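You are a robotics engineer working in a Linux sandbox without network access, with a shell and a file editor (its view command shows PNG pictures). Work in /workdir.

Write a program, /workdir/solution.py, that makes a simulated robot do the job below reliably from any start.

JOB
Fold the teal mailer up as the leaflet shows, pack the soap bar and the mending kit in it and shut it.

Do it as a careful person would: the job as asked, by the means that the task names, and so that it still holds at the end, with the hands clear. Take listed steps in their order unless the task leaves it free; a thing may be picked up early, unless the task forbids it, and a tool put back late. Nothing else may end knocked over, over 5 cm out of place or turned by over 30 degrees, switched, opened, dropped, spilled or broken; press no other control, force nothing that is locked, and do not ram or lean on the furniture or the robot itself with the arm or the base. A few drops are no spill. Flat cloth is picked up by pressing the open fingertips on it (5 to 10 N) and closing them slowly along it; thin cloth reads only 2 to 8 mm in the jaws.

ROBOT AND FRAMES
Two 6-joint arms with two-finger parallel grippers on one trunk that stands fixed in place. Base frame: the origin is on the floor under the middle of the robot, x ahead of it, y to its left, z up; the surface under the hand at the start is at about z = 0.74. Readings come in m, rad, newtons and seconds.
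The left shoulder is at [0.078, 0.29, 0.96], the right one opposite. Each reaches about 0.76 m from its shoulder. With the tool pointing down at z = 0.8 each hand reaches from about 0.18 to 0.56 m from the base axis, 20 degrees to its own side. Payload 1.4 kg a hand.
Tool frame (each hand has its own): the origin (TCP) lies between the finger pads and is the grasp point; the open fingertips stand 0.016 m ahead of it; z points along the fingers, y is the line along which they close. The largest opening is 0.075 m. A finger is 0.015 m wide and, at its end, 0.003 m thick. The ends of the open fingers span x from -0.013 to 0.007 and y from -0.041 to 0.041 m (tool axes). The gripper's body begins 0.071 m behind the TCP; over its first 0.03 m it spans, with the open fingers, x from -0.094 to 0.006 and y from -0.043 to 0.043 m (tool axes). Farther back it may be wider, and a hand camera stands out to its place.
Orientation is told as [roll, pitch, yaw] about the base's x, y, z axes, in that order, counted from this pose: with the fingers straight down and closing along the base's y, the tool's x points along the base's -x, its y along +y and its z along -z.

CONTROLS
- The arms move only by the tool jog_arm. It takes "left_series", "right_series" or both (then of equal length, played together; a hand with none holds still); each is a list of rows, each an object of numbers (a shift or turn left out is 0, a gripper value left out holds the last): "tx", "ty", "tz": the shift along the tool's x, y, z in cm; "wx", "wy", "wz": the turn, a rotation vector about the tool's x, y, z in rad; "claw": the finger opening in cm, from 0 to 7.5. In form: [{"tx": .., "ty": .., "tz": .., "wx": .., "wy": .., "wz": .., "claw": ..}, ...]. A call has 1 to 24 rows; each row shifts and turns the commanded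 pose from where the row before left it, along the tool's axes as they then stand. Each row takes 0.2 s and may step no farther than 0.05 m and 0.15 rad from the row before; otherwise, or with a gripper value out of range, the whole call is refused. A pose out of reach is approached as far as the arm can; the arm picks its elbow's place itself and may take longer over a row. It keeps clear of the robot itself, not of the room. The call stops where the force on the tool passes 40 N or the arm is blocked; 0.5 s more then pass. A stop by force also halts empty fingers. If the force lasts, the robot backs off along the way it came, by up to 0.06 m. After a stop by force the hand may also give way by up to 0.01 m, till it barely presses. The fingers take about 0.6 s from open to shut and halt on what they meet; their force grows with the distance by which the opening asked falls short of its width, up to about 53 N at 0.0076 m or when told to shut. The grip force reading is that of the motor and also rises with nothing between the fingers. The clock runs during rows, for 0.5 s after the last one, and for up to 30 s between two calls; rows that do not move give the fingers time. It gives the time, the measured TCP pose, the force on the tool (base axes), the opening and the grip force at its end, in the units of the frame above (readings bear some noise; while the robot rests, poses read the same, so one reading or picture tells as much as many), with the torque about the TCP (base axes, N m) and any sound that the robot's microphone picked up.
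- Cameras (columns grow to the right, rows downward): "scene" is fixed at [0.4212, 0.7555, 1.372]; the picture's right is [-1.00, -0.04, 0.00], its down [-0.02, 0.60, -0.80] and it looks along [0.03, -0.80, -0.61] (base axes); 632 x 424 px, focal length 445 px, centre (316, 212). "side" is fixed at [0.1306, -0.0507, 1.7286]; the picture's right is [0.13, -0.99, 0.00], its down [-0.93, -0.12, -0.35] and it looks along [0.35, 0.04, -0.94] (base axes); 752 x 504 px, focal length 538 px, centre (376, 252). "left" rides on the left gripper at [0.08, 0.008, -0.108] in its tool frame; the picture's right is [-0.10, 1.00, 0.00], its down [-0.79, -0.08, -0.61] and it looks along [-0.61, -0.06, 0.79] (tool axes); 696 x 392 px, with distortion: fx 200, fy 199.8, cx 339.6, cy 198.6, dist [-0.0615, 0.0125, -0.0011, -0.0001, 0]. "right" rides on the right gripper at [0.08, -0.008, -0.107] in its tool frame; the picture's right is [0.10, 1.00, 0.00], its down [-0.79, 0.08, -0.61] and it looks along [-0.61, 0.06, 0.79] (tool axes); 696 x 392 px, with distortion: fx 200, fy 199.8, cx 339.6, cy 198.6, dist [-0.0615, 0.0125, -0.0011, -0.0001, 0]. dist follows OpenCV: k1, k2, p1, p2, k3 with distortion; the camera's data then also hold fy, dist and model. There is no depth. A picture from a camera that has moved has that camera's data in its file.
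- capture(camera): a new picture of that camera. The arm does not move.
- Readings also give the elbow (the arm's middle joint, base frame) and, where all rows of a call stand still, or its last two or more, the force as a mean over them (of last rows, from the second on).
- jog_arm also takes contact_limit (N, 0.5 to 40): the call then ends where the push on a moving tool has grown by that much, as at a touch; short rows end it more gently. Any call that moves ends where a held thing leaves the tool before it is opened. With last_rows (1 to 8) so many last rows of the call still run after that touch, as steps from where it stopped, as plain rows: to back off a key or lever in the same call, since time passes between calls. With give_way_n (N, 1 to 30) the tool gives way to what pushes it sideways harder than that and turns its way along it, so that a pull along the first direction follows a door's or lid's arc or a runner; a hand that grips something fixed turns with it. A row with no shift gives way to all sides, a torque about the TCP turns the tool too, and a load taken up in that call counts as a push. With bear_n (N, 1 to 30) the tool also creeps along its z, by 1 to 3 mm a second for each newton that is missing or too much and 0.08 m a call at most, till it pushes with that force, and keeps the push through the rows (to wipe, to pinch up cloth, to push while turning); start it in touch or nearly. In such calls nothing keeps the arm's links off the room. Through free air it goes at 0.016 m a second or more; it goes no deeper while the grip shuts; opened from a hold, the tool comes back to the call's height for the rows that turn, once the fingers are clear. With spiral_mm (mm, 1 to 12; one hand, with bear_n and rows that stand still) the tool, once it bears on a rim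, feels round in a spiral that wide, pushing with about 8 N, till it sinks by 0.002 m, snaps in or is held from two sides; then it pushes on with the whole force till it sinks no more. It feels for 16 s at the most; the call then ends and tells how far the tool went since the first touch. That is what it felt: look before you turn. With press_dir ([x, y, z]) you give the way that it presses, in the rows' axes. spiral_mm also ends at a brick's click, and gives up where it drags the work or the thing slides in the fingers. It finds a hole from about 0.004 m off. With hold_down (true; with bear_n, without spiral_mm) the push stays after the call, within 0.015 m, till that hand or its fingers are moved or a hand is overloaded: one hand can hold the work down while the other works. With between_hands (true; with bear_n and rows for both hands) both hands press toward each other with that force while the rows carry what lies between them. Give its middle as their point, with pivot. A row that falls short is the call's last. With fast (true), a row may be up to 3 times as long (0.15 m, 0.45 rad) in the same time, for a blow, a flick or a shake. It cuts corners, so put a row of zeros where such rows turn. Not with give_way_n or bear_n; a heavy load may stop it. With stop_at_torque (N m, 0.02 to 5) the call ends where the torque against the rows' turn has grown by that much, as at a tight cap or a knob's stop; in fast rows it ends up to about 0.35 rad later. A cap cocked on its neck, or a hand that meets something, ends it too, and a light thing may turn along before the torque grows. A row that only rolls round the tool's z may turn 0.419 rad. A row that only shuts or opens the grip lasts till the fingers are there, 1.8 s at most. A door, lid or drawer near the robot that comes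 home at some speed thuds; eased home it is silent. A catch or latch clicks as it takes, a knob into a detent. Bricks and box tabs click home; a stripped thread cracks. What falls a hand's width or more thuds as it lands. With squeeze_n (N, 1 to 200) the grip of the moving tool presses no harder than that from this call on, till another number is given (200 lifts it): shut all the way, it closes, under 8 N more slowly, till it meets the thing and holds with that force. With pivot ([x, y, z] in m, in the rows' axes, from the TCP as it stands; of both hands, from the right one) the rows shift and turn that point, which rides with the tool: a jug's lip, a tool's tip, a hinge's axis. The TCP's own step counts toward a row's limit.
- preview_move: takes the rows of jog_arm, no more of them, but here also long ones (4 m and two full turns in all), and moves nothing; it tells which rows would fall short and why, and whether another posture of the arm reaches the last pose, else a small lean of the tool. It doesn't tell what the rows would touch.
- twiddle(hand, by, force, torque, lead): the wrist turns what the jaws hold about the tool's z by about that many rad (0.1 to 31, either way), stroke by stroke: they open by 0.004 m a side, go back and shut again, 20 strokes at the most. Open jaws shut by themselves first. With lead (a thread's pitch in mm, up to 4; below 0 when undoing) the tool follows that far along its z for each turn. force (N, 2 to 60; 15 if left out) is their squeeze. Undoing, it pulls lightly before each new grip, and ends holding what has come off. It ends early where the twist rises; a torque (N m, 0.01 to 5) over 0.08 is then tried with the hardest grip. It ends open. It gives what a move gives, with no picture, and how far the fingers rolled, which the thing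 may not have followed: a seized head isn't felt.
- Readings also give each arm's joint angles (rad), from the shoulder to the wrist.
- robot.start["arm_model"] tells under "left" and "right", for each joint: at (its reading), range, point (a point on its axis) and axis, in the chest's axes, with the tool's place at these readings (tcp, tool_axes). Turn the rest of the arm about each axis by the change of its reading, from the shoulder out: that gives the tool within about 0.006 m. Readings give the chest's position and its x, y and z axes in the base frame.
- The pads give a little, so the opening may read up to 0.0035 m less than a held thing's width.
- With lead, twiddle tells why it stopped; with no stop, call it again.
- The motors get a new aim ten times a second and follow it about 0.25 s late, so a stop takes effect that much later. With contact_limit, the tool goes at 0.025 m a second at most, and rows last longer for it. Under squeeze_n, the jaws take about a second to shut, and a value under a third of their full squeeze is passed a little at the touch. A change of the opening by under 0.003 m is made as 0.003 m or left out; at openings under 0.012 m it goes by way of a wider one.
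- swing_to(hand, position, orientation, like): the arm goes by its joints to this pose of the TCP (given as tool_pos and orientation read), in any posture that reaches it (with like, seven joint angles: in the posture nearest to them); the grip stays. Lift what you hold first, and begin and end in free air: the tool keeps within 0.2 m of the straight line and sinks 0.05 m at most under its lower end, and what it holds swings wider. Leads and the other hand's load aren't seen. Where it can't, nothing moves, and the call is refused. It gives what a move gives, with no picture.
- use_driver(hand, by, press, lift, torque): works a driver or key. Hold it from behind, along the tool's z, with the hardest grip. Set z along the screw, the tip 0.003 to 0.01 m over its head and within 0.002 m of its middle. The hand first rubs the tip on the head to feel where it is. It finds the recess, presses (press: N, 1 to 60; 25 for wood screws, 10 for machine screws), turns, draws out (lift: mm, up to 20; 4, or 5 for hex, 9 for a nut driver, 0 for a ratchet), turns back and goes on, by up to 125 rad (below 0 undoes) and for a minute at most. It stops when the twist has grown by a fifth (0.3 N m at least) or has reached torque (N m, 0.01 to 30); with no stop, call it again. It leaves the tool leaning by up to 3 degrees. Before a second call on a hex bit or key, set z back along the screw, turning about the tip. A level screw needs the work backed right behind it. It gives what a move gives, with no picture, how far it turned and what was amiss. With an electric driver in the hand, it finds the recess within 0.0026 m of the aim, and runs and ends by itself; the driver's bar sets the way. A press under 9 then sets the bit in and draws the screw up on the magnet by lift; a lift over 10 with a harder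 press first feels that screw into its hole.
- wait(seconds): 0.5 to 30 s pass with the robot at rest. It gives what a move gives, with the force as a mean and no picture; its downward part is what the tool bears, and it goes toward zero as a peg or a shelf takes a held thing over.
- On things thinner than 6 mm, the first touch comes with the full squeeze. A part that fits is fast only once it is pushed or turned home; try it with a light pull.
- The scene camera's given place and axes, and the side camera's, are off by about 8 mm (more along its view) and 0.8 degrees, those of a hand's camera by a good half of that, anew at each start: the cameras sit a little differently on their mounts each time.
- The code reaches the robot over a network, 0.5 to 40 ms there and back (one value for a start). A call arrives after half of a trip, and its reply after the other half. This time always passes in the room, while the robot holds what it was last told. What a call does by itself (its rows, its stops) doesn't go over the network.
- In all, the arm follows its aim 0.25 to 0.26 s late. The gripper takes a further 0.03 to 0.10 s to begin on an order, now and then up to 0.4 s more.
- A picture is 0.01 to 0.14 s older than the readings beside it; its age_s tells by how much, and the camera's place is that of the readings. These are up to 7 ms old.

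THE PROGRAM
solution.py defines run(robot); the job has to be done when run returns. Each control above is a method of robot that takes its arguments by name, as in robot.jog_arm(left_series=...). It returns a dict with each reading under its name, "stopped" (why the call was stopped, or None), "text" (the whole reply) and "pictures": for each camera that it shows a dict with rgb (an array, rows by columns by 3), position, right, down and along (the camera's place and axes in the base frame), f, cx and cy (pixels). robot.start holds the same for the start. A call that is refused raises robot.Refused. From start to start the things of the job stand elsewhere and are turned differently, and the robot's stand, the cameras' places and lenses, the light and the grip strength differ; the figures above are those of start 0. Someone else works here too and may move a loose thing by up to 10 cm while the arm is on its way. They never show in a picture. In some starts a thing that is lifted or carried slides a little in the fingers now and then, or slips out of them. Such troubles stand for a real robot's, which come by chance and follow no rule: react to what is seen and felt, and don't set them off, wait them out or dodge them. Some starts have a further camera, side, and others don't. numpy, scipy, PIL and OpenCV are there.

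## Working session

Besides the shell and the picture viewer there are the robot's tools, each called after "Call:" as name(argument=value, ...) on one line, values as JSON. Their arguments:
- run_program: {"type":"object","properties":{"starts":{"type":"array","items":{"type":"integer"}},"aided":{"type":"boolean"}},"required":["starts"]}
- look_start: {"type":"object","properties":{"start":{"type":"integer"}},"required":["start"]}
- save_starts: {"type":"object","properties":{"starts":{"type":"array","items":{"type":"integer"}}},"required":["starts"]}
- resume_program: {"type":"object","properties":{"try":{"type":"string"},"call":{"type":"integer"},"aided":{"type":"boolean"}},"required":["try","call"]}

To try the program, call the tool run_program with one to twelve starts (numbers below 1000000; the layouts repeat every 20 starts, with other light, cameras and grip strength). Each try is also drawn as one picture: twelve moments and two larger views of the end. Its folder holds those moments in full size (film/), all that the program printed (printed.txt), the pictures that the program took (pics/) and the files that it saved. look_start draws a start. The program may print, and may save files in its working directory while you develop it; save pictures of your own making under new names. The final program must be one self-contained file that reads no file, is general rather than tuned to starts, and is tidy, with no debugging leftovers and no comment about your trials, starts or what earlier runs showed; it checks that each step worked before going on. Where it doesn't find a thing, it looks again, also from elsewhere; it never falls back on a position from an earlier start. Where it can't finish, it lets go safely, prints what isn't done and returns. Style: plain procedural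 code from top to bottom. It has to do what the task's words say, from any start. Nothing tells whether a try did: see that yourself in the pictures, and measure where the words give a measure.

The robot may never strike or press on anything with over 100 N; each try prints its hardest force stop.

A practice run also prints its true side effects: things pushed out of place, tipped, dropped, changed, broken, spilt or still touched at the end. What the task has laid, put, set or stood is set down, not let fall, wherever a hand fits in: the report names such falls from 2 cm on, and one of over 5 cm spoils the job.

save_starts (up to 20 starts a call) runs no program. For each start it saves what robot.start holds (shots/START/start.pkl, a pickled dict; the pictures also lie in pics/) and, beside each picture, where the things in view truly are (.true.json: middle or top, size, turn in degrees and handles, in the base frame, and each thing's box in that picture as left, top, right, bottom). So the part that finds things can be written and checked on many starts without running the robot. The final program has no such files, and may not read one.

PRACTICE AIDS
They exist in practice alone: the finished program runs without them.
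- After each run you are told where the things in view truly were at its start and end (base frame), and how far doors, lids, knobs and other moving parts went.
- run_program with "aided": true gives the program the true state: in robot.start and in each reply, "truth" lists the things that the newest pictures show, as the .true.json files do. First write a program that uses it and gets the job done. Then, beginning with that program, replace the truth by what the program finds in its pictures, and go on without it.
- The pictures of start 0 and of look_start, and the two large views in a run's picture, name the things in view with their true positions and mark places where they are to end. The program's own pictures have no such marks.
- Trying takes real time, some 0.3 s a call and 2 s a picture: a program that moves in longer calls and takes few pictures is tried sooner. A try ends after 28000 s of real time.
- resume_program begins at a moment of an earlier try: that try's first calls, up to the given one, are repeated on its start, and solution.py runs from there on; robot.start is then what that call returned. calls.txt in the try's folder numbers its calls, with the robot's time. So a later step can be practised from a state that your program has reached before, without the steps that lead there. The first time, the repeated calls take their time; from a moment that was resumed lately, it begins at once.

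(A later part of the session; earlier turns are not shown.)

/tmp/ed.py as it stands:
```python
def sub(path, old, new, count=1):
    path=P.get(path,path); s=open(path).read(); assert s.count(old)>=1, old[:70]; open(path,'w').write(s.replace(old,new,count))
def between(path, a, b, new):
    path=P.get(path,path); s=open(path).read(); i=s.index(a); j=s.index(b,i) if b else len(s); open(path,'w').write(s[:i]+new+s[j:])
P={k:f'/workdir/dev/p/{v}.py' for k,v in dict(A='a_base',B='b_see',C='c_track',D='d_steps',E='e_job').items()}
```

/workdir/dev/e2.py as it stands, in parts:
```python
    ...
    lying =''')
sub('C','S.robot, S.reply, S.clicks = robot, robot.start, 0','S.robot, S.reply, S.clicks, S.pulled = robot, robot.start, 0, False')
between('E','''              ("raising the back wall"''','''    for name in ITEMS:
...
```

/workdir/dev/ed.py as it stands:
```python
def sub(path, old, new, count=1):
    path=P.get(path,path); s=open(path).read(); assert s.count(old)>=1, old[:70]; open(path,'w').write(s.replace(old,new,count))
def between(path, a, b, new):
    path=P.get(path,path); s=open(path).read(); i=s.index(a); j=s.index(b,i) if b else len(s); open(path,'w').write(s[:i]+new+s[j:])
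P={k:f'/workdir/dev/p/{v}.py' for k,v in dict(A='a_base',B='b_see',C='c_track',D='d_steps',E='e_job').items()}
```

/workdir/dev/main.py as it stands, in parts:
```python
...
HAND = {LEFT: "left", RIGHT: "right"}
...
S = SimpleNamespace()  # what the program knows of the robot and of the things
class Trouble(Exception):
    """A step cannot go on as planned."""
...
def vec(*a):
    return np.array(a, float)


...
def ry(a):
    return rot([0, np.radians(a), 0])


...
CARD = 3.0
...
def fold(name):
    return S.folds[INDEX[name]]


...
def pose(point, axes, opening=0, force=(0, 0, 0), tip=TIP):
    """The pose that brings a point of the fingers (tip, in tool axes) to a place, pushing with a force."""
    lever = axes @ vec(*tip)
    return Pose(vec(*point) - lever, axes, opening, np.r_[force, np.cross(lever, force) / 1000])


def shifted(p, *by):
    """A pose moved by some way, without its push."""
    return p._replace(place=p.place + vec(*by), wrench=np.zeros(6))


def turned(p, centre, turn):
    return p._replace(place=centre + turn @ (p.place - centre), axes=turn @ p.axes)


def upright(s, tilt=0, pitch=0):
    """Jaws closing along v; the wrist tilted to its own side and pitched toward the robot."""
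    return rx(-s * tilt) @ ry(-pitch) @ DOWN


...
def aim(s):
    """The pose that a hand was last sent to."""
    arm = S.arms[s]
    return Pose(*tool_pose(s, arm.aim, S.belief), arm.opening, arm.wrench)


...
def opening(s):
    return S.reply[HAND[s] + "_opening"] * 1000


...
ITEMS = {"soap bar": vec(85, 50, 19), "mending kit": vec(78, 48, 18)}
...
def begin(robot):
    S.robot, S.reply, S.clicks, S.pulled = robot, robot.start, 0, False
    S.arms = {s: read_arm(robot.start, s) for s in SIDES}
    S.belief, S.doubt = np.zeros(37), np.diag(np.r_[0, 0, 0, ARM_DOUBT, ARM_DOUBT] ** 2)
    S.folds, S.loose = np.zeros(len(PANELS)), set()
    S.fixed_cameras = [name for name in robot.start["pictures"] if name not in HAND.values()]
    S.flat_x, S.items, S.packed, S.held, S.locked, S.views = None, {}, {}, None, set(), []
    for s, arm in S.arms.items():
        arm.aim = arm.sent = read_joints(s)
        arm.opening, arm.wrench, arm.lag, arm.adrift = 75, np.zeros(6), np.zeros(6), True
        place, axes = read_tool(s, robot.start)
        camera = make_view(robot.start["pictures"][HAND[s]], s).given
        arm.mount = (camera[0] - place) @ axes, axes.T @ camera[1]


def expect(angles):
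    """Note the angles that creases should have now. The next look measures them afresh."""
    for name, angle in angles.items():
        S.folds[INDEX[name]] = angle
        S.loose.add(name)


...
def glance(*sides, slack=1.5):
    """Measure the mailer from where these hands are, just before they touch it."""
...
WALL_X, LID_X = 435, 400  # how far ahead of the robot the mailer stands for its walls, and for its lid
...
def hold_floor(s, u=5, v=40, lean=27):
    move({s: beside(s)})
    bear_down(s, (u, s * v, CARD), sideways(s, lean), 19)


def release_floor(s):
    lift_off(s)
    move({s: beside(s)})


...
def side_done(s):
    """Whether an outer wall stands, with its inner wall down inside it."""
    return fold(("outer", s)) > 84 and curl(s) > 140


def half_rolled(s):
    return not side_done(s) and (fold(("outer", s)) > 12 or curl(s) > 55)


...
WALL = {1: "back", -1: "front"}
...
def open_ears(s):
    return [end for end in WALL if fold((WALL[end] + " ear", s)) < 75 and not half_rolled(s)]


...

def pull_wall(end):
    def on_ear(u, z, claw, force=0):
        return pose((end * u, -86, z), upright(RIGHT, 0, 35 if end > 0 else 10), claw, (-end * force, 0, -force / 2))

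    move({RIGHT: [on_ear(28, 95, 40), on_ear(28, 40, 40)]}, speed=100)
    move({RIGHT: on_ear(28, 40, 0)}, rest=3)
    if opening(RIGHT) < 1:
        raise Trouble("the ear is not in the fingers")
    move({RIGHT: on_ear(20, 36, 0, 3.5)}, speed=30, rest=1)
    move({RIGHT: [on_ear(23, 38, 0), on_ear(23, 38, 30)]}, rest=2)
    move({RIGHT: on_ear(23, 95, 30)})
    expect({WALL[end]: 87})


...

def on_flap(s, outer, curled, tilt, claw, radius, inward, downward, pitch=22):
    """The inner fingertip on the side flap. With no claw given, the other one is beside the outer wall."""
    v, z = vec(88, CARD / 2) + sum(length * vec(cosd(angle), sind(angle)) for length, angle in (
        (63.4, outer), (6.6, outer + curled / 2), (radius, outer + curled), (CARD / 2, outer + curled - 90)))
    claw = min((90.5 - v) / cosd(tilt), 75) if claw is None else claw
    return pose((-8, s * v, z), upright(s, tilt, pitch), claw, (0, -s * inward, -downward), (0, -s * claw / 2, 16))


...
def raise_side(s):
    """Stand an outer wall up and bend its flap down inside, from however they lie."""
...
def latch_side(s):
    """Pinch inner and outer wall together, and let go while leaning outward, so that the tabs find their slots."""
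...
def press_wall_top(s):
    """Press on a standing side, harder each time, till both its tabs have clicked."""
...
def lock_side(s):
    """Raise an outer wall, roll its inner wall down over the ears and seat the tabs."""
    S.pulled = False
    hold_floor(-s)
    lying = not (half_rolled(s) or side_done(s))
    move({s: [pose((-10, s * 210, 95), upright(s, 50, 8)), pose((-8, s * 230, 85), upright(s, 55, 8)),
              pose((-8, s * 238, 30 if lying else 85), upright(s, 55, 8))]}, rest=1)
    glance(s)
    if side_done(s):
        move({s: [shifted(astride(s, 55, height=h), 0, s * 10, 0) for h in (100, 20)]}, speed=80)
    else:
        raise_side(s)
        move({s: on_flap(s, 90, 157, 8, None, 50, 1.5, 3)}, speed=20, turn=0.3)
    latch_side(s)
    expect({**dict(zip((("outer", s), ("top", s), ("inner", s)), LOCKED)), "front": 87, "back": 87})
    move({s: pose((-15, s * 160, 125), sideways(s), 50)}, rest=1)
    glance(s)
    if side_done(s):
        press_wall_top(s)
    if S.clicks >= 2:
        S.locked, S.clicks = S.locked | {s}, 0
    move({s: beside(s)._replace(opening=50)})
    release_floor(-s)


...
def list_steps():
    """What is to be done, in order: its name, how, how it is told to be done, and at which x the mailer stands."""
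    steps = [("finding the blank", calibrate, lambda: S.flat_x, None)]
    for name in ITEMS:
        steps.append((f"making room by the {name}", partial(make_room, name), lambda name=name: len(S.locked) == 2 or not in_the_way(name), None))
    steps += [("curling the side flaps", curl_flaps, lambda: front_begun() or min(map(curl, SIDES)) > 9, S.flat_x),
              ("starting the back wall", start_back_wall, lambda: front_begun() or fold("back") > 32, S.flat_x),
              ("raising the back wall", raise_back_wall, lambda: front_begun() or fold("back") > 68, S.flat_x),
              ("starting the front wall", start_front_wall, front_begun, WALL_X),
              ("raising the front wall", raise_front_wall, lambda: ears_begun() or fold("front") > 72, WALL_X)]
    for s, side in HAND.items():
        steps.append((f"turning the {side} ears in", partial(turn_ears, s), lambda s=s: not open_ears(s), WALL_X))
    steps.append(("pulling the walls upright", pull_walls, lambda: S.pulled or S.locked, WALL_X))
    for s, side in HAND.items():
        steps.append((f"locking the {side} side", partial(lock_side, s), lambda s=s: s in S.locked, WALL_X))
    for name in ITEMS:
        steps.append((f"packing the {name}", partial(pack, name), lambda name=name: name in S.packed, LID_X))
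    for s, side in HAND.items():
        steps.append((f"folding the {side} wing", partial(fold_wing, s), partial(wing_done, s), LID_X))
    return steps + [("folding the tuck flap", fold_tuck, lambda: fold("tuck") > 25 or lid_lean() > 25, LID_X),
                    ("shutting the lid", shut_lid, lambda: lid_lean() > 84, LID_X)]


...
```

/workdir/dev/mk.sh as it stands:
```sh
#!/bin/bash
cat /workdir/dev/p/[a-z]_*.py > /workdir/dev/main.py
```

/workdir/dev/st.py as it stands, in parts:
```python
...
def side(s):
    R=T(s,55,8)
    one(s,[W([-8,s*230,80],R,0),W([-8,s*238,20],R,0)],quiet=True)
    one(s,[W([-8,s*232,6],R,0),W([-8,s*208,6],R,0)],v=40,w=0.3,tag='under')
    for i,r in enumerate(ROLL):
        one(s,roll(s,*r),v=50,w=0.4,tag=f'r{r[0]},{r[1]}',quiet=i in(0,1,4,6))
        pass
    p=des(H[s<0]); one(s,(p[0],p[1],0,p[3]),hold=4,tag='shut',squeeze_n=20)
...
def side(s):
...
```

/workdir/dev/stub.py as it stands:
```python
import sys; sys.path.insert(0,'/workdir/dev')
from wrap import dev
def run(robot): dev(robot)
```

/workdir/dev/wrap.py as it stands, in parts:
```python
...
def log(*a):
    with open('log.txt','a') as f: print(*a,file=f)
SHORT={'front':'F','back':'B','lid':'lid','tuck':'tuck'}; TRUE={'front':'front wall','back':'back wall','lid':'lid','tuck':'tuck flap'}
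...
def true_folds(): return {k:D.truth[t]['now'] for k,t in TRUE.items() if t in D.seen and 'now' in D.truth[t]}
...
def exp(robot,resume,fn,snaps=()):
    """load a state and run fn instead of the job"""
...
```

```bash
cd /workdir/dev; grep -h "straighten_wall" ../runs/084_start5/log.txt | cut -c1-150 | head -8; cat > e3.py <<'EOF'
from ed import *
between('D','def pull_wall(end)','def on_flap(','''def pull_wall(s, end):
    """Take an ear by its faces and turn its wall upright with it: the ear of a leaning wall blocks the side."""
    def on_ear(turn, claw):
        grip = pose((end * 29, s * 86, 42), upright(s, 0, 22), claw)
        return turned(grip, vec(end * 54, 0, CARD / 2), ry(-end * turn))

    turn = 96 - fold(WALL[end])
    move({s: [shifted(on_ear(0, 40), 0, 0, 50), on_ear(0, 40)]}, speed=100)
    move({s: on_ear(0, 0)}, rest=3)
    if opening(s) < 1:
        raise Trouble("the ear is not in the fingers")
    move({s: on_ear(turn, 0)}, turn=0.25, rest=1)
    move({s: on_ear(turn - 6, 0)}, turn=0.25)
    move({s: on_ear(turn - 6, 30)}, rest=2)
    move({s: shifted(aim(s), 0, 0, 55)})
    expect({WALL[end]: 87})


def pull_walls(s):
    hold_floor(-s)
    move({s: pose((-10, s * 160, 110), upright(s, 25, 15), 40)}, rest=1)
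    glance(s)
    for end in WALL:
        pull_wall(s, end)
    move({s: pose((-25, s * 160, 125), upright(s, 15, 15), 40)})
    release_floor(-s)


def walls_upright(s):
    return min(fold("front"), fold("back")) > 84.5 or half_rolled(s) or side_done(s)


''')
sub('D','''    S.pulled = False
''','')
sub('C','S.robot, S.reply, S.clicks, S.pulled = robot, robot.start, 0, False','S.robot, S.reply, S.clicks = robot, robot.start, 0')
between('E','''    for s, side in HAND.items():
        steps.append((f"turning''','''    for name in ITEMS:
        steps.append((f"packing''','''    for s, side in HAND.items():
        steps += [(f"turning the {side} ears in", partial(turn_ears, s), lambda s=s: not open_ears(s), WALL_X),
                  (f"pulling the walls up by the {side} ears", partial(pull_walls, s), partial(walls_upright, s), WALL_X),
                  (f"locking the {side} side", partial(lock_side, s), lambda s=s: s in S.locked, WALL_X)]
''')
EOF
python e3.py && ./mk.sh; cat > ../solution.py <<'EOF'
import sys; sys.path.insert(0,'/workdir/dev')
from wrap import *
import main as M
def run(robot):
    def fn():
        s=1
        mv=M.move
        def move(*a,**k):
            mv(*a,**k); tf=true_folds(); log('      ',' '.join(f'{SHORT[k]}={tf[k]:.1f}' for k in ('front','back',('outer',s),('top',s),('inner',s),('front ear',s),('back ear',s)) if k in tf))
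        M.move=move
        move({s: [pose((-8, s * 238, 85), upright(s, 55, 8)),pose((-10, s * 160, 110), upright(s, 25, 15), 40)]}, rest=1)
        M.glance(s)
        for end in (1,-1): M.pull_wall(s,end)
        move({s: [pose((-25, s * 160, 125), upright(s, 15, 15), 40),pose((-8, s * 230, 85), upright(s, 55, 8)),pose((-8, s * 238, 30), upright(s, 55, 8))]}, rest=1)
        M.glance(s)
        M.raise_side(s)
        move({s: on_flap(s, 90, 157, 8, None, 50, 1.5, 3)}, speed=20, turn=0.3)
        M.latch_side(s); M.press_wall_top(s)
    exp(robot,'091_start5/look_182_*.pkl',fn)
EOF
```

```text
#166 straighten_wall:1121 L88,67,32 e-2,0,0 F0,0,0 |  | 1,5,1,0
#167 straighten_wall:1122 L57,67,32 e-1,0,0 F-4,0,0 | B=92 lid=-22 | -1,5,1,2
#168 straighten_wall:1123 L90,68,34 e0,1,2 F1,-1,1 | B=86 lid=-20 | -1,5,1,2
#169 straighten_wall:1124 L80,175,72 e0,0,0 F0,0,0 |  | -1,5,1,2
#170 straighten_wall:1121 L-90,66,41 e0,-1,1 F-1,1,2 |  | -1,5,1,2
#171 straighten_wall:1122 L-60,65,41 e-2,-2,1 F3,0,-1 | F=92 | -1,5,1,1
#172 straighten_wall:1123 L-92,68,40 e-2,1,0 F0,0,0 | F=87 | -1,5,1,1
#173 straighten_wall:1124 L-79,175,82 e1,0,2 F0,-1,-1 |  | -1,5,1,1
```

Call:
resume_program(try="runs/091_start5", call=182, aided=true)

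```text
start 5: the program ran to its end; ended at 377 s after 31 calls; force stops 0; side effects: mailer is still touched; picture: runs/094_start5/film.png
truly, at the start (base frame, m): teal mailer middle [0.294, -0.078, 0.741], turned -84.0 degrees; soap bar middle [0.379, 0.27, 0.749], turned -45.0 degrees; teal mailer inside top [0.298, -0.077, 0.743], turned -84.0 degrees; mending kit middle [0.303, -0.382, 0.749], turned -108.0 degrees; teal mailer left outer wall middle [0.282, 0.042, 0.741], turned to -0.0 degrees (shut 90.0, open 0.0); teal mailer left wall top middle [0.278, 0.077, 0.741], turned to 0.0 degrees (shut 90.0, open 0.0); teal mailer left front ear middle [0.199, 0.022, 0.741], turned to -0.0 degrees (shut 90.0, open 0.0); teal mailer left inner wall middle [0.275, 0.111, 0.741], turned to 0.0 degrees (shut 90.0, open 0.0); teal mailer left back ear middle [0.367, 0.039, 0.741], turned to 0.0 degrees (shut 90.0, open 0.0); teal mailer front wall middle [0.209, -0.086, 0.741], turned to 0.0 degrees (shut 90.0, open 0.0); teal mailer back wall middle [0.379, -0.069, 0.741], turned to -0.0 degrees (shut 90.0, open 0.0); teal mailer right wall top middle [0.309, -0.232, 0.741], turned to 0.0 degrees (shut 90.0, open 0.0); teal mailer right inner wall middle [0.313, -0.266, 0.741], turned to 0.0 degrees (shut 90.0, open 0.0); teal mailer right outer wall middle [0.306, -0.197, 0.741], turned to -0.0 degrees (shut 90.0, open 0.0); teal mailer left lid wing middle [0.452, 0.039, 0.741], turned to 0.0 degrees (shut 90.0, open 0.0); teal mailer right front ear middle [0.221, -0.194, 0.741], turned to -0.0 degrees (shut 90.0, open 0.0)
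truly, at the end (base frame, m): teal mailer middle [0.427, 0.001, 0.741], turned -95.0 degrees; soap bar middle [0.445, 0.346, 0.749], turned 2.0 degrees; teal mailer inside top [0.431, 0.001, 0.743], turned -95.0 degrees; mending kit middle [0.303, -0.382, 0.749], turned -108.0 degrees; teal mailer left wall top middle [0.434, 0.086, 0.805], turned to 80.4 degrees (shut 90.0, open 0.0); teal mailer left lid wing middle [0.506, 0.095, 0.855], turned to 16.6 degrees (shut 90.0, open 0.0); teal mailer back wall middle [0.482, -0.003, 0.773], turned to 88.0 degrees (shut 90.0, open 0.0); teal mailer right outer wall middle [0.418, -0.118, 0.742], turned to 0.1 degrees (shut 90.0, open 0.0); teal mailer front wall middle [0.372, 0.006, 0.773], turned to 88.0 degrees (shut 90.0, open 0.0); teal mailer right back ear middle [0.489, -0.108, 0.771], turned to -38.2 degrees (shut 90.0, open 0.0); teal mailer left inner wall middle [0.434, 0.083, 0.775], turned to 98.8 degrees (shut 90.0, open 0.0); teal mailer left outer wall middle [0.435, 0.09, 0.773], turned to 89.6 degrees (shut 90.0, open 0.0); teal mailer right front ear middle [0.349, -0.096, 0.771], turned to -38.4 degrees (shut 90.0, open 0.0); teal mailer left back ear middle [0.465, 0.084, 0.772], turned to 89.5 degrees (shut 90.0, open 0.0); teal mailer left front ear middle [0.403, 0.089, 0.772], turned to 89.5 degrees (shut 90.0, open 0.0); teal mailer right wall top middle [0.415, -0.153, 0.742], turned to 12.1 degrees (shut 90.0, open 0.0)
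truly, parts that move: teal mailer left outer wall turns from 90 (shut) to 0 (open) degrees: -0 at the start, -0 to 90.4 on the way, 89.6 at the end; teal mailer left wall top turns from 90 (shut) to 0 (open) degrees: 0 at the start, 0 to 98.4 on the way, 80.4 at the end; teal mailer left front ear turns from 90 (shut) to 0 (open) degrees: -0 at the start, -0 to 90.6 on the way, 89.5 at the end; teal mailer left inner wall turns from 90 (shut) to 0 (open) degrees: 0 at the start, 0 to 111.1 on the way, 98.8 at the end; teal mailer left back ear turns from 90 (shut) to 0 (open) degrees: 0 at the start, 0 to 90.6 on the way, 89.5 at the end; teal mailer front wall turns from 90 (shut) to 0 (open) degrees: 0 at the start, 0 to 92.6 on the way, 88 at the end; teal mailer back wall turns from 90 (shut) to 0 (open) degrees: -0 at the start, -0 to 92.6 on the way, 88 at the end; teal mailer right wall top turns from 90 (shut) to 0 (open) degrees: 0 at the start, 0 to 12.2 on the way, 12.1 at the end
```

```bash
cd /workdir/runs; cut -c1-130 094*/log.txt | sed 's/|.*//' | paste -sd' ' | sed 's/ #/\n#/g; s/  */ /g'
```

```text
#183 L-11,158,110 e-1,-2,0 F0,1,1 o40.5 F=80.4 B=80.3 Lo=0.1 Lt=12.3 Li=5.1 Lfe=87.7 Lbe=90.6
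#184 LOOK glance:800 245/270 at 425,-3,-5 d0,0,0 err 1,5,1,0 
#185 pull_wall:1141 L26,85,43 e-3,-1,1 F0,0,0 o40.5 F=80.4 B=80.3 Lo=0.1 Lt=12.3 Li=5.1 Lfe=87.7 Lbe=90.6
#186 pull_wall:1142 L25,85,41 e-4,-1,-1 F0,0,0 o2.2 F=80.4 B=80.3 Lo=0.1 Lt=12.3 Li=5.1 Lfe=87.7 Lbe=90.1
#187 pull_wall:1145 L18,85,35 e-1,-1,1 F1,0,0 o2.2 F=80.4 B=92.6 Lo=0.1 Lt=12.3 Li=5.1 Lfe=87.7 Lbe=89.8
#188 pull_wall:1146 L22,86,37 e-1,1,0 F0,0,0 o2.2 F=80.4 B=87.1 Lo=0.1 Lt=12.3 Li=5.1 Lfe=87.7 Lbe=90.2
#189 pull_wall:1147 L22,85,38 e0,-1,1 F0,0,0 o30.0 F=80.4 B=85.4 Lo=0.1 Lt=12.3 Li=5.1 Lfe=87.7 Lbe=90.2
#190 pull_wall:1148 L22,85,94 e0,-1,2 F0,0,0 o30.0 F=80.4 B=85.4 Lo=0.1 Lt=12.3 Lfe=87.7 Lbe=90.2
#191 pull_wall:1141 L-32,85,42 e-3,-1,0 F0,0,-1 o39.7 F=80.4 B=85.4 Lo=0.1 Lt=12.3 Li=5.1 Lfe=87.7 Lbe=90.2
#192 pull_wall:1142 L-32,85,41 e-3,-1,-1 F0,0,0 o1.9 F=80.4 B=85.4 Lo=0.1 Lt=12.3 Li=5.1 Lfe=90.5 Lbe=90.2
#193 pull_wall:1145 L-23,86,36 e-5,0,3 F0,0,0 o1.9 F=92.6 B=85.4 Lo=0.1 Lt=12.3 Li=5.1 Lfe=90.3 Lbe=90.2
#194 pull_wall:1146 L-27,85,39 e-5,-1,2 F1,0,-1 o1.9 F=87.1 B=85.4 Lo=0.1 Lt=12.3 Li=5.1 Lfe=90.4 Lbe=90.2
#195 pull_wall:1147 L-27,85,38 e-5,-1,1 F1,0,-1 o30.0 F=86.5 B=85.4 Lo=0.1 Lt=12.3 Li=5.1 Lfe=87.7 Lbe=90.2
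#196 pull_wall:1148 L-23,85,96 e-1,-1,4 F0,0,-1 o30.0 F=86.5 B=85.4 Lo=0.1 Lfe=87.7 Lbe=90.2
#197 L-7,237,30 e0,-1,0 F0,1,1 F=86.5 B=85.4 Lo=0.1 Lt=12.3 Li=5.1 Lbe=90.2
#198 LOOK glance:800 197/222 at 426,-4,-5 d1,0,0 err 1,5,1,0 
#199 raise_side:1196 L-9,207,10 e-1,-1,-1 F0,0,0 F=86.5 B=85.4 Lo=0.1 Lt=12.9 Li=5.4 Lfe=87.7
#200 raise_side:1197 L-10,72,86 e-2,-2,4 F1,-2,-1 o65.6 F=86.5 B=85.4 Lo=90.4 Lt=27.0 Li=12.0 Lfe=90.6 Lbe=90.4
#201 raise_side:1198 L-9,69,22 e-1,0,-1 F0,-2,-2 o43.7 F=86.4 B=85.7 Lo=90.3 Lt=98.3 Li=41.9 Lfe=89.8 Lbe=89.9
#202 L-9,75,17 e-1,0,-2 F-1,-1,-2 o28.6 F=86.4 B=85.8 Lo=90.3 Lt=98.4 Li=60.0 Lfe=89.8 Lbe=89.8
#203 ! latch_side:1212 stopped in row 5 (left hand): the held thing left the tool; the commanded pose is now the measured one
#204 latch_side:1212 L-7,84,17 e-5,1,4 F2,0,-3 o14.0 F=86.4 B=85.9 Lo=89.4 Lt=71.8 Li=101.9 Lfe=89.4 Lbe=89.4
#205 latch_side:1213 L-7,86,17 e-1,1,1 F0,0,-1 o8.6 F=86.2 B=85.8 Lo=90.0 Lt=68.9 Li=111.1 Lfe=89.5 Lbe=89.5
#206 latch_side:1214 L-8,92,16 e-2,8,0 F0,8,-5 o8.6 F=86.2 B=85.8 Lo=90.0 Lt=69.2 Li=110.8 Lfe=89.5 Lbe=89.5
#207 latch_side:1215 L-9,97,12 e-3,8,-4 F-1,8,-5 o18.9 F=86.1 B=85.8 Lo=89.7 Lt=77.8 Li=102.5 Lfe=89.5 Lbe=89.5
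#208 latch_side:1216 L-8,93,13 e-2,4,-3 F-1,3,-1 o18.6 F=86.1 B=85.8 Lo=89.7 Lt=78.1 Li=102.2 Lfe=89.5 Lbe=89.5
#209 latch_side:1217 L1,74,16 e3,-1,2 F0,0,0 o30.5 F=86.1 B=85.8 Lo=89.6 Lt=78.2 Li=101.0 Lfe=89.5 Lbe=89.5
#210 latch_side:1218 L-3,76,104 e-1,1,0 F0,0,0 o30.5 F=86.1 B=85.8 Lo=89.6 Lt=78.5 Li=100.7 Lfe=89.5 Lbe=89.5
#211 press_wall_top:1224 L0,87,77 e0,0,0 F0,0,0 o48.3 F=86.1 B=85.8 Lo=89.6 Lt=78.5 Li=100.7 Lfe=89.5 Lbe=89.5
#212 ! press_wall_top:1226 heard: click, click
#212 press_wall_top:1226 L-2,87,66 e-2,0,1 F0,0,-6 o51.0 F=87.9 B=87.9 Lo=90.0 Lt=80.4 Li=98.8 Lfe=89.5 Lbe=89.5
#213 lift_off:867 L1,86,111 e0,-1,0 F0,0,0 o51.3 F=88.0 B=88.0 Lo=89.6 Lt=80.4 Li=98.8 Lfe=89.5 Lbe=89.5 == end call 213 t=377 real=130 clicks=2
```

```bash
cd /workdir/dev; sed -i 's/min(fold("front"), fold("back")) > 84.5/min(fold("front"), fold("back")) > 83/' p/d_steps.py; ./mk.sh; cp stub.py ../solution.py; cat > sum.sh <<'EOF'
#!/bin/bash
cd /workdir/runs; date; for d in $1*; do echo -n "-- $d: "; grep "^==\|PRINT\|heard\|force on" $d/log.txt | sed 's/ t=.*//; s/the //g; s/== //; s/ call//; s/Trouble with [^:]*/!/; s/PRINT //; s/#\([0-9]*\) ! .*heard:/\1/; s/#\([0-9]*\) ! \([a-z_]*\).*force on.*/\1 FORCE \2/' | cut -c1-60 | sed 's/finding blank 0//; s/sliding mailer/slide/; s/ wall / /; s/starting/start/;s/raising/raise/;s/turning //;s/ in / /;s/pulling walls up by/pull/;s/locking/lock/;s/making room by/room/;s/curling side flaps/curl/;s/folding //;s/packing/pack/;s/mending //;s/ bar//;s/ side//' | tr '\n' ';'; echo; done
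EOF
cat > lg.sh <<'EOF'
#!/bin/bash
# lg.sh RUN FROM TO [exclude]
cd /workdir/runs; awk -v a=$2 -v b=$3 '/^#/{n=substr($1,2)+0} /^==/{for(i=1;i<=NF;i++)if($i=="call")n=$(i+1)+0.5} n>a&&n<=b' $1/log.txt | grep -v "lift_off\|release_floor\|hold_floor\|survey:[0-9]* L\|back_off${4:+\\|$4}" | sed 's/<attempt:[0-9]*//; s/ |  | / | /; s/ real=.*//' | cut -c1-175
EOF
chmod +x sum.sh lg.sh
```

```text
(no output)
```

Call:
run_program(starts=[4,7,8,15,17], aided=true)

```text
start 4: the program ran to its end; ended at 770 s after 411 calls; force stops 0; side effects: none; picture: runs/095_start4/film.png
truly, at the start (base frame, m): teal mailer middle [0.276, 0.015, 0.741], turned -106.0 degrees; soap bar middle [0.396, 0.37, 0.749], turned -13.0 degrees; teal mailer inside top [0.28, 0.014, 0.743], turned -106.0 degrees; mending kit middle [0.326, -0.274, 0.749], turned -30.0 degrees; teal mailer left wall top middle [0.319, 0.164, 0.741], turned to 0.0 degrees (shut 90.0, open 0.0); teal mailer left outer wall middle [0.309, 0.13, 0.741], turned to -0.0 degrees (shut 90.0, open 0.0); teal mailer left inner wall middle [0.328, 0.197, 0.741], turned to 0.0 degrees (shut 90.0, open 0.0); teal mailer right outer wall middle [0.244, -0.1, 0.741], turned to -0.0 degrees (shut 90.0, open 0.0); teal mailer left front ear middle [0.225, 0.143, 0.741], turned to -0.0 degrees (shut 90.0, open 0.0); teal mailer right wall top middle [0.234, -0.134, 0.741], turned to 0.0 degrees (shut 90.0, open 0.0); teal mailer right back ear middle [0.328, -0.113, 0.741], turned to 0.0 degrees (shut 90.0, open 0.0); teal mailer right front ear middle [0.166, -0.067, 0.741], turned to -0.0 degrees (shut 90.0, open 0.0); teal mailer back wall middle [0.359, -0.008, 0.741], turned to -0.0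 degrees (shut 90.0, open 0.0); teal mailer left back ear middle [0.387, 0.097, 0.741], turned to 0.0 degrees (shut 90.0, open 0.0); teal mailer right inner wall middle [0.225, -0.167, 0.741], turned to 0.0 degrees (shut 90.0, open 0.0); teal mailer front wall middle [0.195, 0.038, 0.741], turned to 0.0 degrees (shut 90.0, open 0.0)
truly, at the end (base frame, m): teal mailer middle [0.411, -0.006, 0.741], turned -93.0 degrees; soap bar middle [0.41, 0.025, 0.752], turned -4.0 degrees; teal mailer inside top [0.415, -0.006, 0.743], turned -93.0 degrees; mending kit middle [0.421, -0.033, 0.752], turned -3.0 degrees; teal mailer right wall top middle [0.407, -0.091, 0.805], turned to 81.5 degrees (shut 90.0, open 0.0); teal mailer left wall top middle [0.416, 0.079, 0.805], turned to 80.8 degrees (shut 90.0, open 0.0); teal mailer right lid wing middle [0.479, -0.109, 0.854], turned to -0.2 degrees (shut 90.0, open 0.0); teal mailer left lid wing middle [0.483, 0.09, 0.856], turned to 16.3 degrees (shut 90.0, open 0.0); teal mailer right front ear middle [0.377, -0.089, 0.772], turned to 89.5 degrees (shut 90.0, open 0.0); teal mailer right outer wall middle [0.407, -0.094, 0.773], turned to 89.6 degrees (shut 90.0, open 0.0); teal mailer left front ear middle [0.385, 0.081, 0.772], turned to 89.5 degrees (shut 90.0, open 0.0); teal mailer left outer wall middle [0.416, 0.083, 0.773], turned to 89.6 degrees (shut 90.0, open 0.0); teal mailer right inner wall middle [0.407, -0.087, 0.775], turned to 97.7 degrees (shut 90.0, open 0.0); teal mailer left inner wall middle [0.416, 0.076, 0.775], turned to 98.5 degrees (shut 90.0, open 0.0); teal mailer right back ear middle [0.437, -0.092, 0.772], turned to 89.5 degrees (shut 90.0, open 0.0); teal mailer left back ear middle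 [0.446, 0.078, 0.772], turned to 89.5 degrees (shut 90.0, open 0.0)
truly, parts that move: teal mailer left wall top turns from 90 (shut) to 0 (open) degrees: 0 at the start, 0 to 95.9 on the way, 80.8 at the end; teal mailer left outer wall turns from 90 (shut) to 0 (open) degrees: -0 at the start, -4.6 to 90.4 on the way, 89.6 at the end; teal mailer left inner wall turns from 90 (shut) to 0 (open) degrees: 0 at the start, 0 to 111.4 on the way, 98.5 at the end; teal mailer right outer wall turns from 90 (shut) to 0 (open) degrees: -0 at the start, -0 to 90.4 on the way, 89.6 at the end; teal mailer left front ear turns from 90 (shut) to 0 (open) degrees: -0 at the start, -72.9 to 165.8 on the way, 89.5 at the end; teal mailer right wall top turns from 90 (shut) to 0 (open) degrees: 0 at the start, 0 to 99.3 on the way, 81.5 at the end; teal mailer right back ear turns from 90 (shut) to 0 (open) degrees: 0 at the start, -55.8 to 172 on the way, 89.5 at the end; teal mailer right front ear turns from 90 (shut) to 0 (open) degrees: -0 at the start, -72.9 to 172 on the way, 89.5 at the end
Stopped: folding the left wing does not succeed. Not done: folding the left wing, folding the right wing, folding the tuck flap, shutting the lid.

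start 7: the program ran to its end; ended at 163 s after 123 calls; force stops 0; side effects: none; picture: runs/095_start7/film.png
truly, at the start (base frame, m): teal mailer middle [0.306, 0.033, 0.741], turned -80.0 degrees; soap bar middle [0.309, 0.427, 0.749], turned 59.0 degrees; teal mailer inside top [0.31, 0.034, 0.743], turned -80.0 degrees; mending kit middle [0.313, -0.265, 0.749], turned -98.0 degrees; teal mailer right front ear middle [0.243, -0.089, 0.741], turned to -0.0 degrees (shut 90.0, open 0.0); teal mailer left back ear middle [0.369, 0.156, 0.741], turned to 0.0 degrees (shut 90.0, open 0.0); teal mailer right outer wall middle [0.327, -0.085, 0.741], turned to -0.0 degrees (shut 90.0, open 0.0); teal mailer left wall top middle [0.278, 0.186, 0.741], turned to 0.0 degrees (shut 90.0, open 0.0); teal mailer left inner wall middle [0.272, 0.219, 0.741], turned to 0.0 degrees (shut 90.0, open 0.0); teal mailer left outer wall middle [0.284, 0.151, 0.741], turned to -0.0 degrees (shut 90.0, open 0.0); teal mailer front wall middle [0.222, 0.018, 0.741], turned to 0.0 degrees (shut 90.0, open 0.0); teal mailer right wall top middle [0.334, -0.119, 0.741], turned to 0.0 degrees (shut 90.0, open 0.0); teal mailer right inner wall middle [0.34, -0.153, 0.741], turned to 0.0 degrees (shut 90.0, open 0.0); teal mailer left lid wing middle [0.455, 0.162, 0.741], turned to 0.0 degrees (shut 90.0, open 0.0); teal mailer right back ear middle [0.408, -0.058, 0.741], turned to 0.0 degrees (shut 90.0, open 0.0); teal mailer left front ear middle [0.203, 0.125, 0.741], turned to -0.0 degrees (shut 90.0, open 0.0)
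truly, at the end (base frame, m): teal mailer middle [0.306, 0.033, 0.741], turned -80.0 degrees; soap bar middle [0.309, 0.427, 0.749], turned 59.0 degrees; teal mailer inside top [0.31, 0.034, 0.743], turned -80.0 degrees; mending kit middle [0.226, -0.233, 0.749], turned -102.0 degrees; teal mailer left inner wall middle [0.272, 0.219, 0.741], turned to 0.0 degrees (shut 90.0, open 0.0); teal mailer left wall top middle [0.278, 0.186, 0.741], turned to 0.0 degrees (shut 90.0, open 0.0); teal mailer right inner wall middle [0.34, -0.153, 0.741], turned to 0.0 degrees (shut 90.0, open 0.0); teal mailer right wall top middle [0.334, -0.119, 0.741], turned to 0.0 degrees (shut 90.0, open 0.0); teal mailer left outer wall middle [0.284, 0.151, 0.741], turned to -0.0 degrees (shut 90.0, open 0.0); teal mailer right outer wall middle [0.327, -0.085, 0.741], turned to -0.0 degrees (shut 90.0, open 0.0); teal mailer right front ear middle [0.243, -0.089, 0.741], turned to -0.0 degrees (shut 90.0, open 0.0); teal mailer left back ear middle [0.369, 0.156, 0.741], turned to 0.0 degrees (shut 90.0, open 0.0); teal mailer left front ear middle [0.203, 0.125, 0.741], turned to -0.0 degrees (shut 90.0, open 0.0); teal mailer right back ear middle [0.408, -0.058, 0.741], turned to 0.0 degrees (shut 90.0, open 0.0); teal mailer left lid wing middle [0.455, 0.162, 0.741], turned to 0.0 degrees (shut 90.0, open 0.0); teal mailer front wall middle [0.222, 0.018, 0.741], turned to 0.0 degrees (shut 90.0, open 0.0)
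truly, parts that move: teal mailer right front ear turns from 90 (shut) to 0 (open) degrees: -0 at the start, -0 to -0 on the way, -0 at the end; teal mailer left back ear turns from 90 (shut) to 0 (open) degrees: 0 at the start, 0 to 0 on the way, 0 at the end; teal mailer right outer wall turns from 90 (shut) to 0 (open) degrees: -0 at the start, -0 to -0 on the way, -0 at the end; teal mailer left wall top turns from 90 (shut) to 0 (open) degrees: 0 at the start, 0 to 0 on the way, 0 at the end; teal mailer left inner wall turns from 90 (shut) to 0 (open) degrees: 0 at the start, 0 to 0 on the way, 0 at the end; teal mailer left outer wall turns from 90 (shut) to 0 (open) degrees: -0 at the start, -0 to -0 on the way, -0 at the end; teal mailer front wall turns from 90 (shut) to 0 (open) degrees: 0 at the start, 0 to 0 on the way, 0 at the end; teal mailer right wall top turns from 90 (shut) to 0 (open) degrees: 0 at the start, 0 to 0 on the way, 0 at the end
Trouble with making room by the mending kit: the mending kit is not in the fingers.
Trouble with making room by the mending kit: the mending kit is not in the fingers.
Trouble with making room by the mending kit: the mending kit is not in the fingers.
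Trouble with making room by the mending kit: the mending kit is not in the fingers.
Trouble with making room by the mending kit: the mending kit is not in the fingers.
Stopped: making room by the mending kit does not succeed. Not done: making room by the mending kit, curling the side flaps, starting the back wall, raising the back wall, starting the front wall, raising the front wall, turning the left ears in, pulling the walls up by the left ears, locking the left side, turning the right ears in, pulling the walls up by the right ears, locking the right side, packing the soap bar, packing the mending kit, folding the left wing, folding the right wing, folding the tuck flap, shutting the lid.

start 8: the program ran to its end; ended at 775 s after 412 calls; force stops 0; side effects: none; picture: runs/095_start8/film.png
truly, at the start (base frame, m): teal mailer middle [0.351, 0.05, 0.741], turned -69.0 degrees; soap bar middle [0.454, 0.414, 0.749], turned 111.0 degrees; teal mailer inside top [0.355, 0.051, 0.743], turned -69.0 degrees; mending kit middle [0.421, -0.242, 0.749], turned -20.0 degrees; teal mailer right front ear middle [0.311, -0.082, 0.741], turned to -0.0 degrees (shut 90.0, open 0.0); teal mailer right outer wall middle [0.394, -0.063, 0.741], turned to -0.0 degrees (shut 90.0, open 0.0); teal mailer right wall top middle [0.406, -0.095, 0.741], turned to 0.0 degrees (shut 90.0, open 0.0); teal mailer left back ear middle [0.392, 0.181, 0.741], turned to 0.0 degrees (shut 90.0, open 0.0); teal mailer right inner wall middle [0.418, -0.127, 0.741], turned to 0.0 degrees (shut 90.0, open 0.0); teal mailer left inner wall middle [0.285, 0.227, 0.741], turned to 0.0 degrees (shut 90.0, open 0.0); teal mailer front wall middle [0.272, 0.02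, 0.741], turned to 0.0 degrees (shut 90.0, open 0.0); teal mailer left wall top middle [0.297, 0.195, 0.741], turned to 0.0 degrees (shut 90.0, open 0.0); teal mailer left lid wing middle [0.475, 0.203, 0.741], turned to 0.0 degrees (shut 90.0, open 0.0); teal mailer left outer wall middle [0.309, 0.162, 0.741], turned to -0.0 degrees (shut 90.0, open 0.0); teal mailer right back ear middle [0.469, -0.022, 0.741], turned to 0.0 degrees (shut 90.0, open 0.0); teal mailer back wall middle [0.432, 0.08, 0.741], turned to -0.0 degrees (shut 90.0, open 0.0)
truly, at the end (base frame, m): teal mailer middle [0.413, -0.002, 0.741], turned -96.0 degrees; soap bar middle [0.413, 0.029, 0.752], turned 174.0 degrees; teal mailer inside top [0.417, -0.002, 0.743], turned -96.0 degrees; mending kit middle [0.415, -0.034, 0.752], turned -5.0 degrees; teal mailer right lid wing middle [0.469, -0.108, 0.855], turned to -0.6 degrees (shut 90.0, open 0.0); teal mailer right wall top middle [0.404, -0.087, 0.805], turned to 80.8 degrees (shut 90.0, open 0.0); teal mailer left wall top middle [0.421, 0.083, 0.805], turned to 80.9 degrees (shut 90.0, open 0.0); teal mailer left lid wing middle [0.479, 0.09, 0.858], turned to 23.3 degrees (shut 90.0, open 0.0); teal mailer right outer wall middle [0.404, -0.09, 0.773], turned to 89.6 degrees (shut 90.0, open 0.0); teal mailer right front ear middle [0.374, -0.084, 0.772], turned to 89.5 degrees (shut 90.0, open 0.0); teal mailer right inner wall middle [0.405, -0.083, 0.775], turned to 98.4 degrees (shut 90.0, open 0.0); teal mailer left front ear middle [0.391, 0.086, 0.772], turned to 89.5 degrees (shut 90.0, open 0.0); teal mailer left outer wall middle [0.421, 0.086, 0.773], turned to 89.6 degrees (shut 90.0, open 0.0); teal mailer left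 inner wall middle [0.421, 0.079, 0.775], turned to 98.4 degrees (shut 90.0, open 0.0); teal mailer left back ear middle [0.451, 0.08, 0.771], turned to 89.5 degrees (shut 90.0, open 0.0); teal mailer lid middle [0.479, -0.008, 0.855], turned to -14.8 degrees (shut 90.0, open 0.0)
truly, parts that move: teal mailer right front ear turns from 90 (shut) to 0 (open) degrees: -0 at the start, -77.3 to 172 on the way, 89.5 at the end; teal mailer right outer wall turns from 90 (shut) to 0 (open) degrees: -0 at the start, -0 to 90.4 on the way, 89.6 at the end; teal mailer right wall top turns from 90 (shut) to 0 (open) degrees: 0 at the start, 0 to 99.3 on the way, 80.8 at the end; teal mailer left back ear turns from 90 (shut) to 0 (open) degrees: 0 at the start, -77.4 to 172 on the way, 89.5 at the end; teal mailer right inner wall turns from 90 (shut) to 0 (open) degrees: 0 at the start, 0 to 110.4 on the way, 98.4 at the end; teal mailer left inner wall turns from 90 (shut) to 0 (open) degrees: 0 at the start, 0 to 110.4 on the way, 98.4 at the end; teal mailer front wall turns from 90 (shut) to 0 (open) degrees: 0 at the start, 0 to 161.4 on the way, 89.7 at the end; teal mailer left wall top turns from 90 (shut) to 0 (open) degrees: 0 at the start, 0 to 98.3 on the way, 80.9 at the end
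Stopped: folding the left wing does not succeed. Not done: folding the left wing, folding the right wing, folding the tuck flap, shutting the lid.

start 15: the program ran to its end; ended at 804 s after 431 calls; force stops 0; side effects: none; picture: runs/095_start15/film.png
truly, at the start (base frame, m): teal mailer middle [0.348, -0.006, 0.741], turned -124.0 degrees; soap bar middle [0.431, 0.367, 0.749], turned 149.0 degrees; teal mailer inside top [0.351, -0.009, 0.743], turned -124.0 degrees; mending kit middle [0.425, -0.328, 0.749], turned 140.0 degrees; teal mailer left front ear middle [0.34, 0.131, 0.741], turned to -0.0 degrees (shut 90.0, open 0.0); teal mailer left wall top middle [0.435, 0.121, 0.741], turned to 0.0 degrees (shut 90.0, open 0.0); teal mailer left outer wall middle [0.416, 0.093, 0.741], turned to -0.0 degrees (shut 90.0, open 0.0); teal mailer left inner wall middle [0.455, 0.15, 0.741], turned to 0.0 degrees (shut 90.0, open 0.0); teal mailer right wall top middle [0.26, -0.134, 0.741], turned to 0.0 degrees (shut 90.0, open 0.0); teal mailer right outer wall middle [0.28, -0.105, 0.741], turned to -0.0 degrees (shut 90.0, open 0.0); teal mailer right back ear middle [0.355, -0.144, 0.741], turned to 0.0 degrees (shut 90.0, open 0.0); teal mailer right inner wall middle [0.241, -0.162, 0.741], turned to 0.0 degrees (shut 90.0, open 0.0); teal mailer front wall middle [0.277, 0.042, 0.741], turned to 0.0 degrees (shut 90.0, open 0.0); teal mailer right front ear middle [0.217, -0.048, 0.741], turned to -0.0 degrees (shut 90.0, open 0.0); teal mailer right lid wing middle [0.431, -0.185, 0.741], turned to 0.0 degrees (shut 90.0, open 0.0); teal mailer left back ear middle [0.479, 0.036, 0.741], turned to 0.0 degrees (shut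 90.0, open 0.0)
truly, at the end (base frame, m): teal mailer middle [0.413, -0.007, 0.741], turned -98.0 degrees; soap bar middle [0.414, 0.024, 0.752], turned 173.0 degrees; teal mailer inside top [0.417, -0.008, 0.743], turned -98.0 degrees; mending kit middle [0.419, -0.035, 0.752], turned 172.0 degrees; teal mailer right lid wing middle [0.466, -0.116, 0.855], turned to -0.6 degrees (shut 90.0, open 0.0); teal mailer right wall top middle [0.402, -0.092, 0.805], turned to 83.0 degrees (shut 90.0, open 0.0); teal mailer left wall top middle [0.425, 0.077, 0.805], turned to 80.7 degrees (shut 90.0, open 0.0); teal mailer right outer wall middle [0.401, -0.095, 0.773], turned to 89.6 degrees (shut 90.0, open 0.0); teal mailer right front ear middle [0.372, -0.088, 0.772], turned to 89.5 degrees (shut 90.0, open 0.0); teal mailer right inner wall middle [0.402, -0.088, 0.774], turned to 96.3 degrees (shut 90.0, open 0.0); teal mailer left front ear middle [0.395, 0.081, 0.772], turned to 89.5 degrees (shut 90.0, open 0.0); teal mailer left lid wing middle [0.485, 0.083, 0.857], turned to 19.7 degrees (shut 90.0, open 0.0); teal mailer right back ear middle [0.431, -0.096, 0.771], turned to 89.5 degrees (shut 90.0, open 0.0); teal mailer left outer wall middle [0.425, 0.08, 0.773], turned to 89.6 degrees (shut 90.0, open 0.0); teal mailer left inner wall middle [0.424, 0.073, 0.775], turned to 98.5 degrees (shut 90.0, open 0.0); teal mailer left back ear middle [0.454, 0.073, 0.771], turned to 89.5 degrees (shut 90.0, open 0.0)
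truly, parts that move: teal mailer left front ear turns from 90 (shut) to 0 (open) degrees: -0 at the start, -76.9 to 171.3 on the way, 89.5 at the end; teal mailer left wall top turns from 90 (shut) to 0 (open) degrees: 0 at the start, 0 to 96.5 on the way, 80.7 at the end; teal mailer left outer wall turns from 90 (shut) to 0 (open) degrees: -0 at the start, -3.9 to 90.5 on the way, 89.6 at the end; teal mailer left inner wall turns from 90 (shut) to 0 (open) degrees: 0 at the start, 0 to 110.9 on the way, 98.5 at the end; teal mailer right wall top turns from 90 (shut) to 0 (open) degrees: 0 at the start, 0 to 99.4 on the way, 83 at the end; teal mailer right outer wall turns from 90 (shut) to 0 (open) degrees: -0 at the start, -0.1 to 90.4 on the way, 89.6 at the end; teal mailer right back ear turns from 90 (shut) to 0 (open) degrees: 0 at the start, -75.8 to 172 on the way, 89.5 at the end; teal mailer right inner wall turns from 90 (shut) to 0 (open) degrees: 0 at the start, 0 to 100.9 on the way, 96.3 at the end
Stopped: folding the left wing does not succeed. Not done: folding the left wing, folding the right wing, folding the tuck flap, shutting the lid.

start 17: the program ran to its end; ended at 791 s after 411 calls; force stops 0; side effects: none; picture: runs/095_start17/film.png
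truly, at the start (base frame, m): teal mailer middle [0.466, 0.157, 0.741], turned -96.0 degrees; soap bar middle [0.395, 0.374, 0.749], turned -94.0 degrees; teal mailer inside top [0.47, 0.156, 0.743], turned -96.0 degrees; mending kit middle [0.498, -0.25, 0.749], turned -16.0 degrees; teal mailer left front ear middle [0.395, 0.274, 0.741], turned to -0.0 degrees (shut 90.0, open 0.0); teal mailer front wall middle [0.381, 0.166, 0.741], turned to 0.0 degrees (shut 90.0, open 0.0); teal mailer left outer wall middle [0.479, 0.276, 0.741], turned to -0.0 degrees (shut 90.0, open 0.0); striped t-shirt middle [0.518, -0.66, 0.772], its own corners (two of the hem, then the upper outer ends) [[0.439, -0.665, 0.741], [0.511, -0.656, 0.741], [0.568, -0.759, 0.741], [0.464, -0.584, 0.741]], the middle of its top edge [0.602, -0.683, 0.745], 20% lying open; teal mailer left wall top middle [0.483, 0.311, 0.741], turned to 0.0 degrees (shut 90.0, open 0.0); teal mailer right front ear middle [0.37, 0.058, 0.741], turned to -0.0 degrees (shut 90.0, open 0.0); teal mailer left inner wall middle [0.487, 0.345, 0.741], turned to 0.0 degrees (shut 90.0, open 0.0); teal mailer right outer wall middle [0.453, 0.037, 0.741], turned to -0.0 degrees (shut 90.0, open 0.0); teal mailer left back ear middle [0.562, 0.255, 0.741], turned to 0.0 degrees (shut 90.0, open 0.0); teal mailer back wall middle [0.551, 0.147, 0.741], turned to -0.0 degrees (shut 90.0, open 0.0); teal mailer right wall top middle [0.449, 0.003, 0.741], turned to 0.0 degrees (shut 90.0, open 0.0); teal mailer right inner wall middle [0.445, -0.031, 0.741], turned to 0.0 degrees (shut 90.0, open 0.0)
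truly, at the end (base frame, m): teal mailer middle [0.417, -0.012, 0.741], turned -100.0 degrees; soap bar middle [0.418, 0.024, 0.752], turned 170.0 degrees; teal mailer inside top [0.421, -0.012, 0.743], turned -100.0 degrees; mending kit middle [0.413, -0.042, 0.752], turned -10.0 degrees; teal mailer right lid wing middle [0.465, -0.122, 0.855], turned to -1.1 degrees (shut 90.0, open 0.0); teal mailer right wall top middle [0.402, -0.096, 0.805], turned to 82.0 degrees (shut 90.0, open 0.0); teal mailer right outer wall middle [0.401, -0.099, 0.773], turned to 89.6 degrees (shut 90.0, open 0.0); teal mailer left wall top middle [0.432, 0.072, 0.805], turned to 80.7 degrees (shut 90.0, open 0.0); teal mailer right inner wall middle [0.402, -0.092, 0.774], turned to 97.3 degrees (shut 90.0, open 0.0); teal mailer right front ear middle [0.372, -0.09, 0.772], turned to 89.5 degrees (shut 90.0, open 0.0); teal mailer right back ear middle [0.431, -0.101, 0.771], turned to 89.5 degrees (shut 90.0, open 0.0); teal mailer left front ear middle [0.402, 0.077, 0.772], turned to 89.5 degrees (shut 90.0, open 0.0); teal mailer left lid wing middle [0.493, 0.075, 0.857], turned to 19.6 degrees (shut 90.0, open 0.0); teal mailer left outer wall middle [0.433, 0.075, 0.773], turned to 89.6 degrees (shut 90.0, open 0.0); teal mailer left inner wall middle [0.431, 0.068, 0.775], turned to 98.6 degrees (shut 90.0, open 0.0); teal mailer left back ear middle [0.461, 0.067, 0.771], turned to 89.5 degrees (shut 90.0, open 0.0)
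truly, parts that move: teal mailer left front ear turns from 90 (shut) to 0 (open) degrees: -0 at the start, -78.5 to 165.9 on the way, 89.5 at the end; teal mailer front wall turns from 90 (shut) to 0 (open) degrees: 0 at the start, 0 to 161.7 on the way, 89.7 at the end; teal mailer left outer wall turns from 90 (shut) to 0 (open) degrees: -0 at the start, -1.5 to 90.4 on the way, 89.6 at the end; teal mailer left wall top turns from 90 (shut) to 0 (open) degrees: 0 at the start, 0 to 95.4 on the way, 80.7 at the end; teal mailer right front ear turns from 90 (shut) to 0 (open) degrees: -0 at the start, -78.5 to 172 on the way, 89.5 at the end; teal mailer left inner wall turns from 90 (shut) to 0 (open) degrees: 0 at the start, 0 to 110.5 on the way, 98.6 at the end; teal mailer right outer wall turns from 90 (shut) to 0 (open) degrees: -0 at the start, -0.1 to 90.4 on the way, 89.6 at the end; teal mailer left back ear turns from 90 (shut) to 0 (open) degrees: 0 at the start, -76.6 to 172 on the way, 89.5 at the end
Stopped: folding the left wing does not succeed. Not done: folding the left wing, folding the right wing, folding the tuck flap, shutting the lid.
```

```bash
/workdir/dev/sum.sh 095
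```

```text
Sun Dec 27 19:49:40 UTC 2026
-- 095_start15: ;slide 21;slide 31;slide 41;curl 51;start back 59;slide 79;raise back 89;slide 104;start front 114;room kit 132;raise front 147;left ears 162;pull left ears 180;lock left 203;217 click, click;right ears 233;lock right 251;263 click, click;slide 281;pack soap 291;pack kit 312;left wing 333;left wing 349;left wing 365;slide 381;left wing 391;left wing 407;Stopped: left wing does not succeed. Not done: foldi;end 431;
-- 095_start17: ;room kit 21;slide 36;slide 46;curl 56;start back 64;raise back 84;slide 99;start front 109;raise front 127;left ears 142;pull left ears 160;lock left 183;198 click, click;right ears 213;lock right 231;245 click, click;slide 261;pack soap 271;pack kit 292;left wing 313;left wing 329;slide 345;left wing 355;left wing 371;left wing 387;Stopped: left wing does not succeed. Not done: foldi;end 411;
-- 095_start4: ;room kit 21;slide 36;slide 46;curl 56;start back 64;raise back 84;slide 99;start front 109;raise front 127;left ears 142;pull left ears 160;lock left 183;204 click, click;right ears 213;lock right 231;245 click, click;slide 261;pack soap 271;pack kit 292;left wing 313;left wing 329;left wing 345;left wing 361;slide 377;left wing 387;Stopped: left wing does not succeed. Not done: foldi;end 411;
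-- 095_start7: ;room kit 21;!: kit is not fingers.;room kit 43;!: kit is not fingers.;room kit 61;!: kit is not fingers.;room kit 79;!: kit is not fingers.;room kit 97;!: kit is not fingers.;Stopped: room kit does not succeed. Not do;end 123;
-- 095_start8: ;room kit 21;slide 36;slide 46;curl 56;start back 64;raise back 85;slide 100;start front 110;raise front 128;left ears 143;pull left ears 161;lock left 184;205 click, click;right ears 214;lock right 232;246 click, click;slide 262;pack soap 272;pack kit 293;left wing 314;left wing 330;left wing 346;slide 362;left wing 372;left wing 388;Stopped: left wing does not succeed. Not done: foldi;end 412;
```

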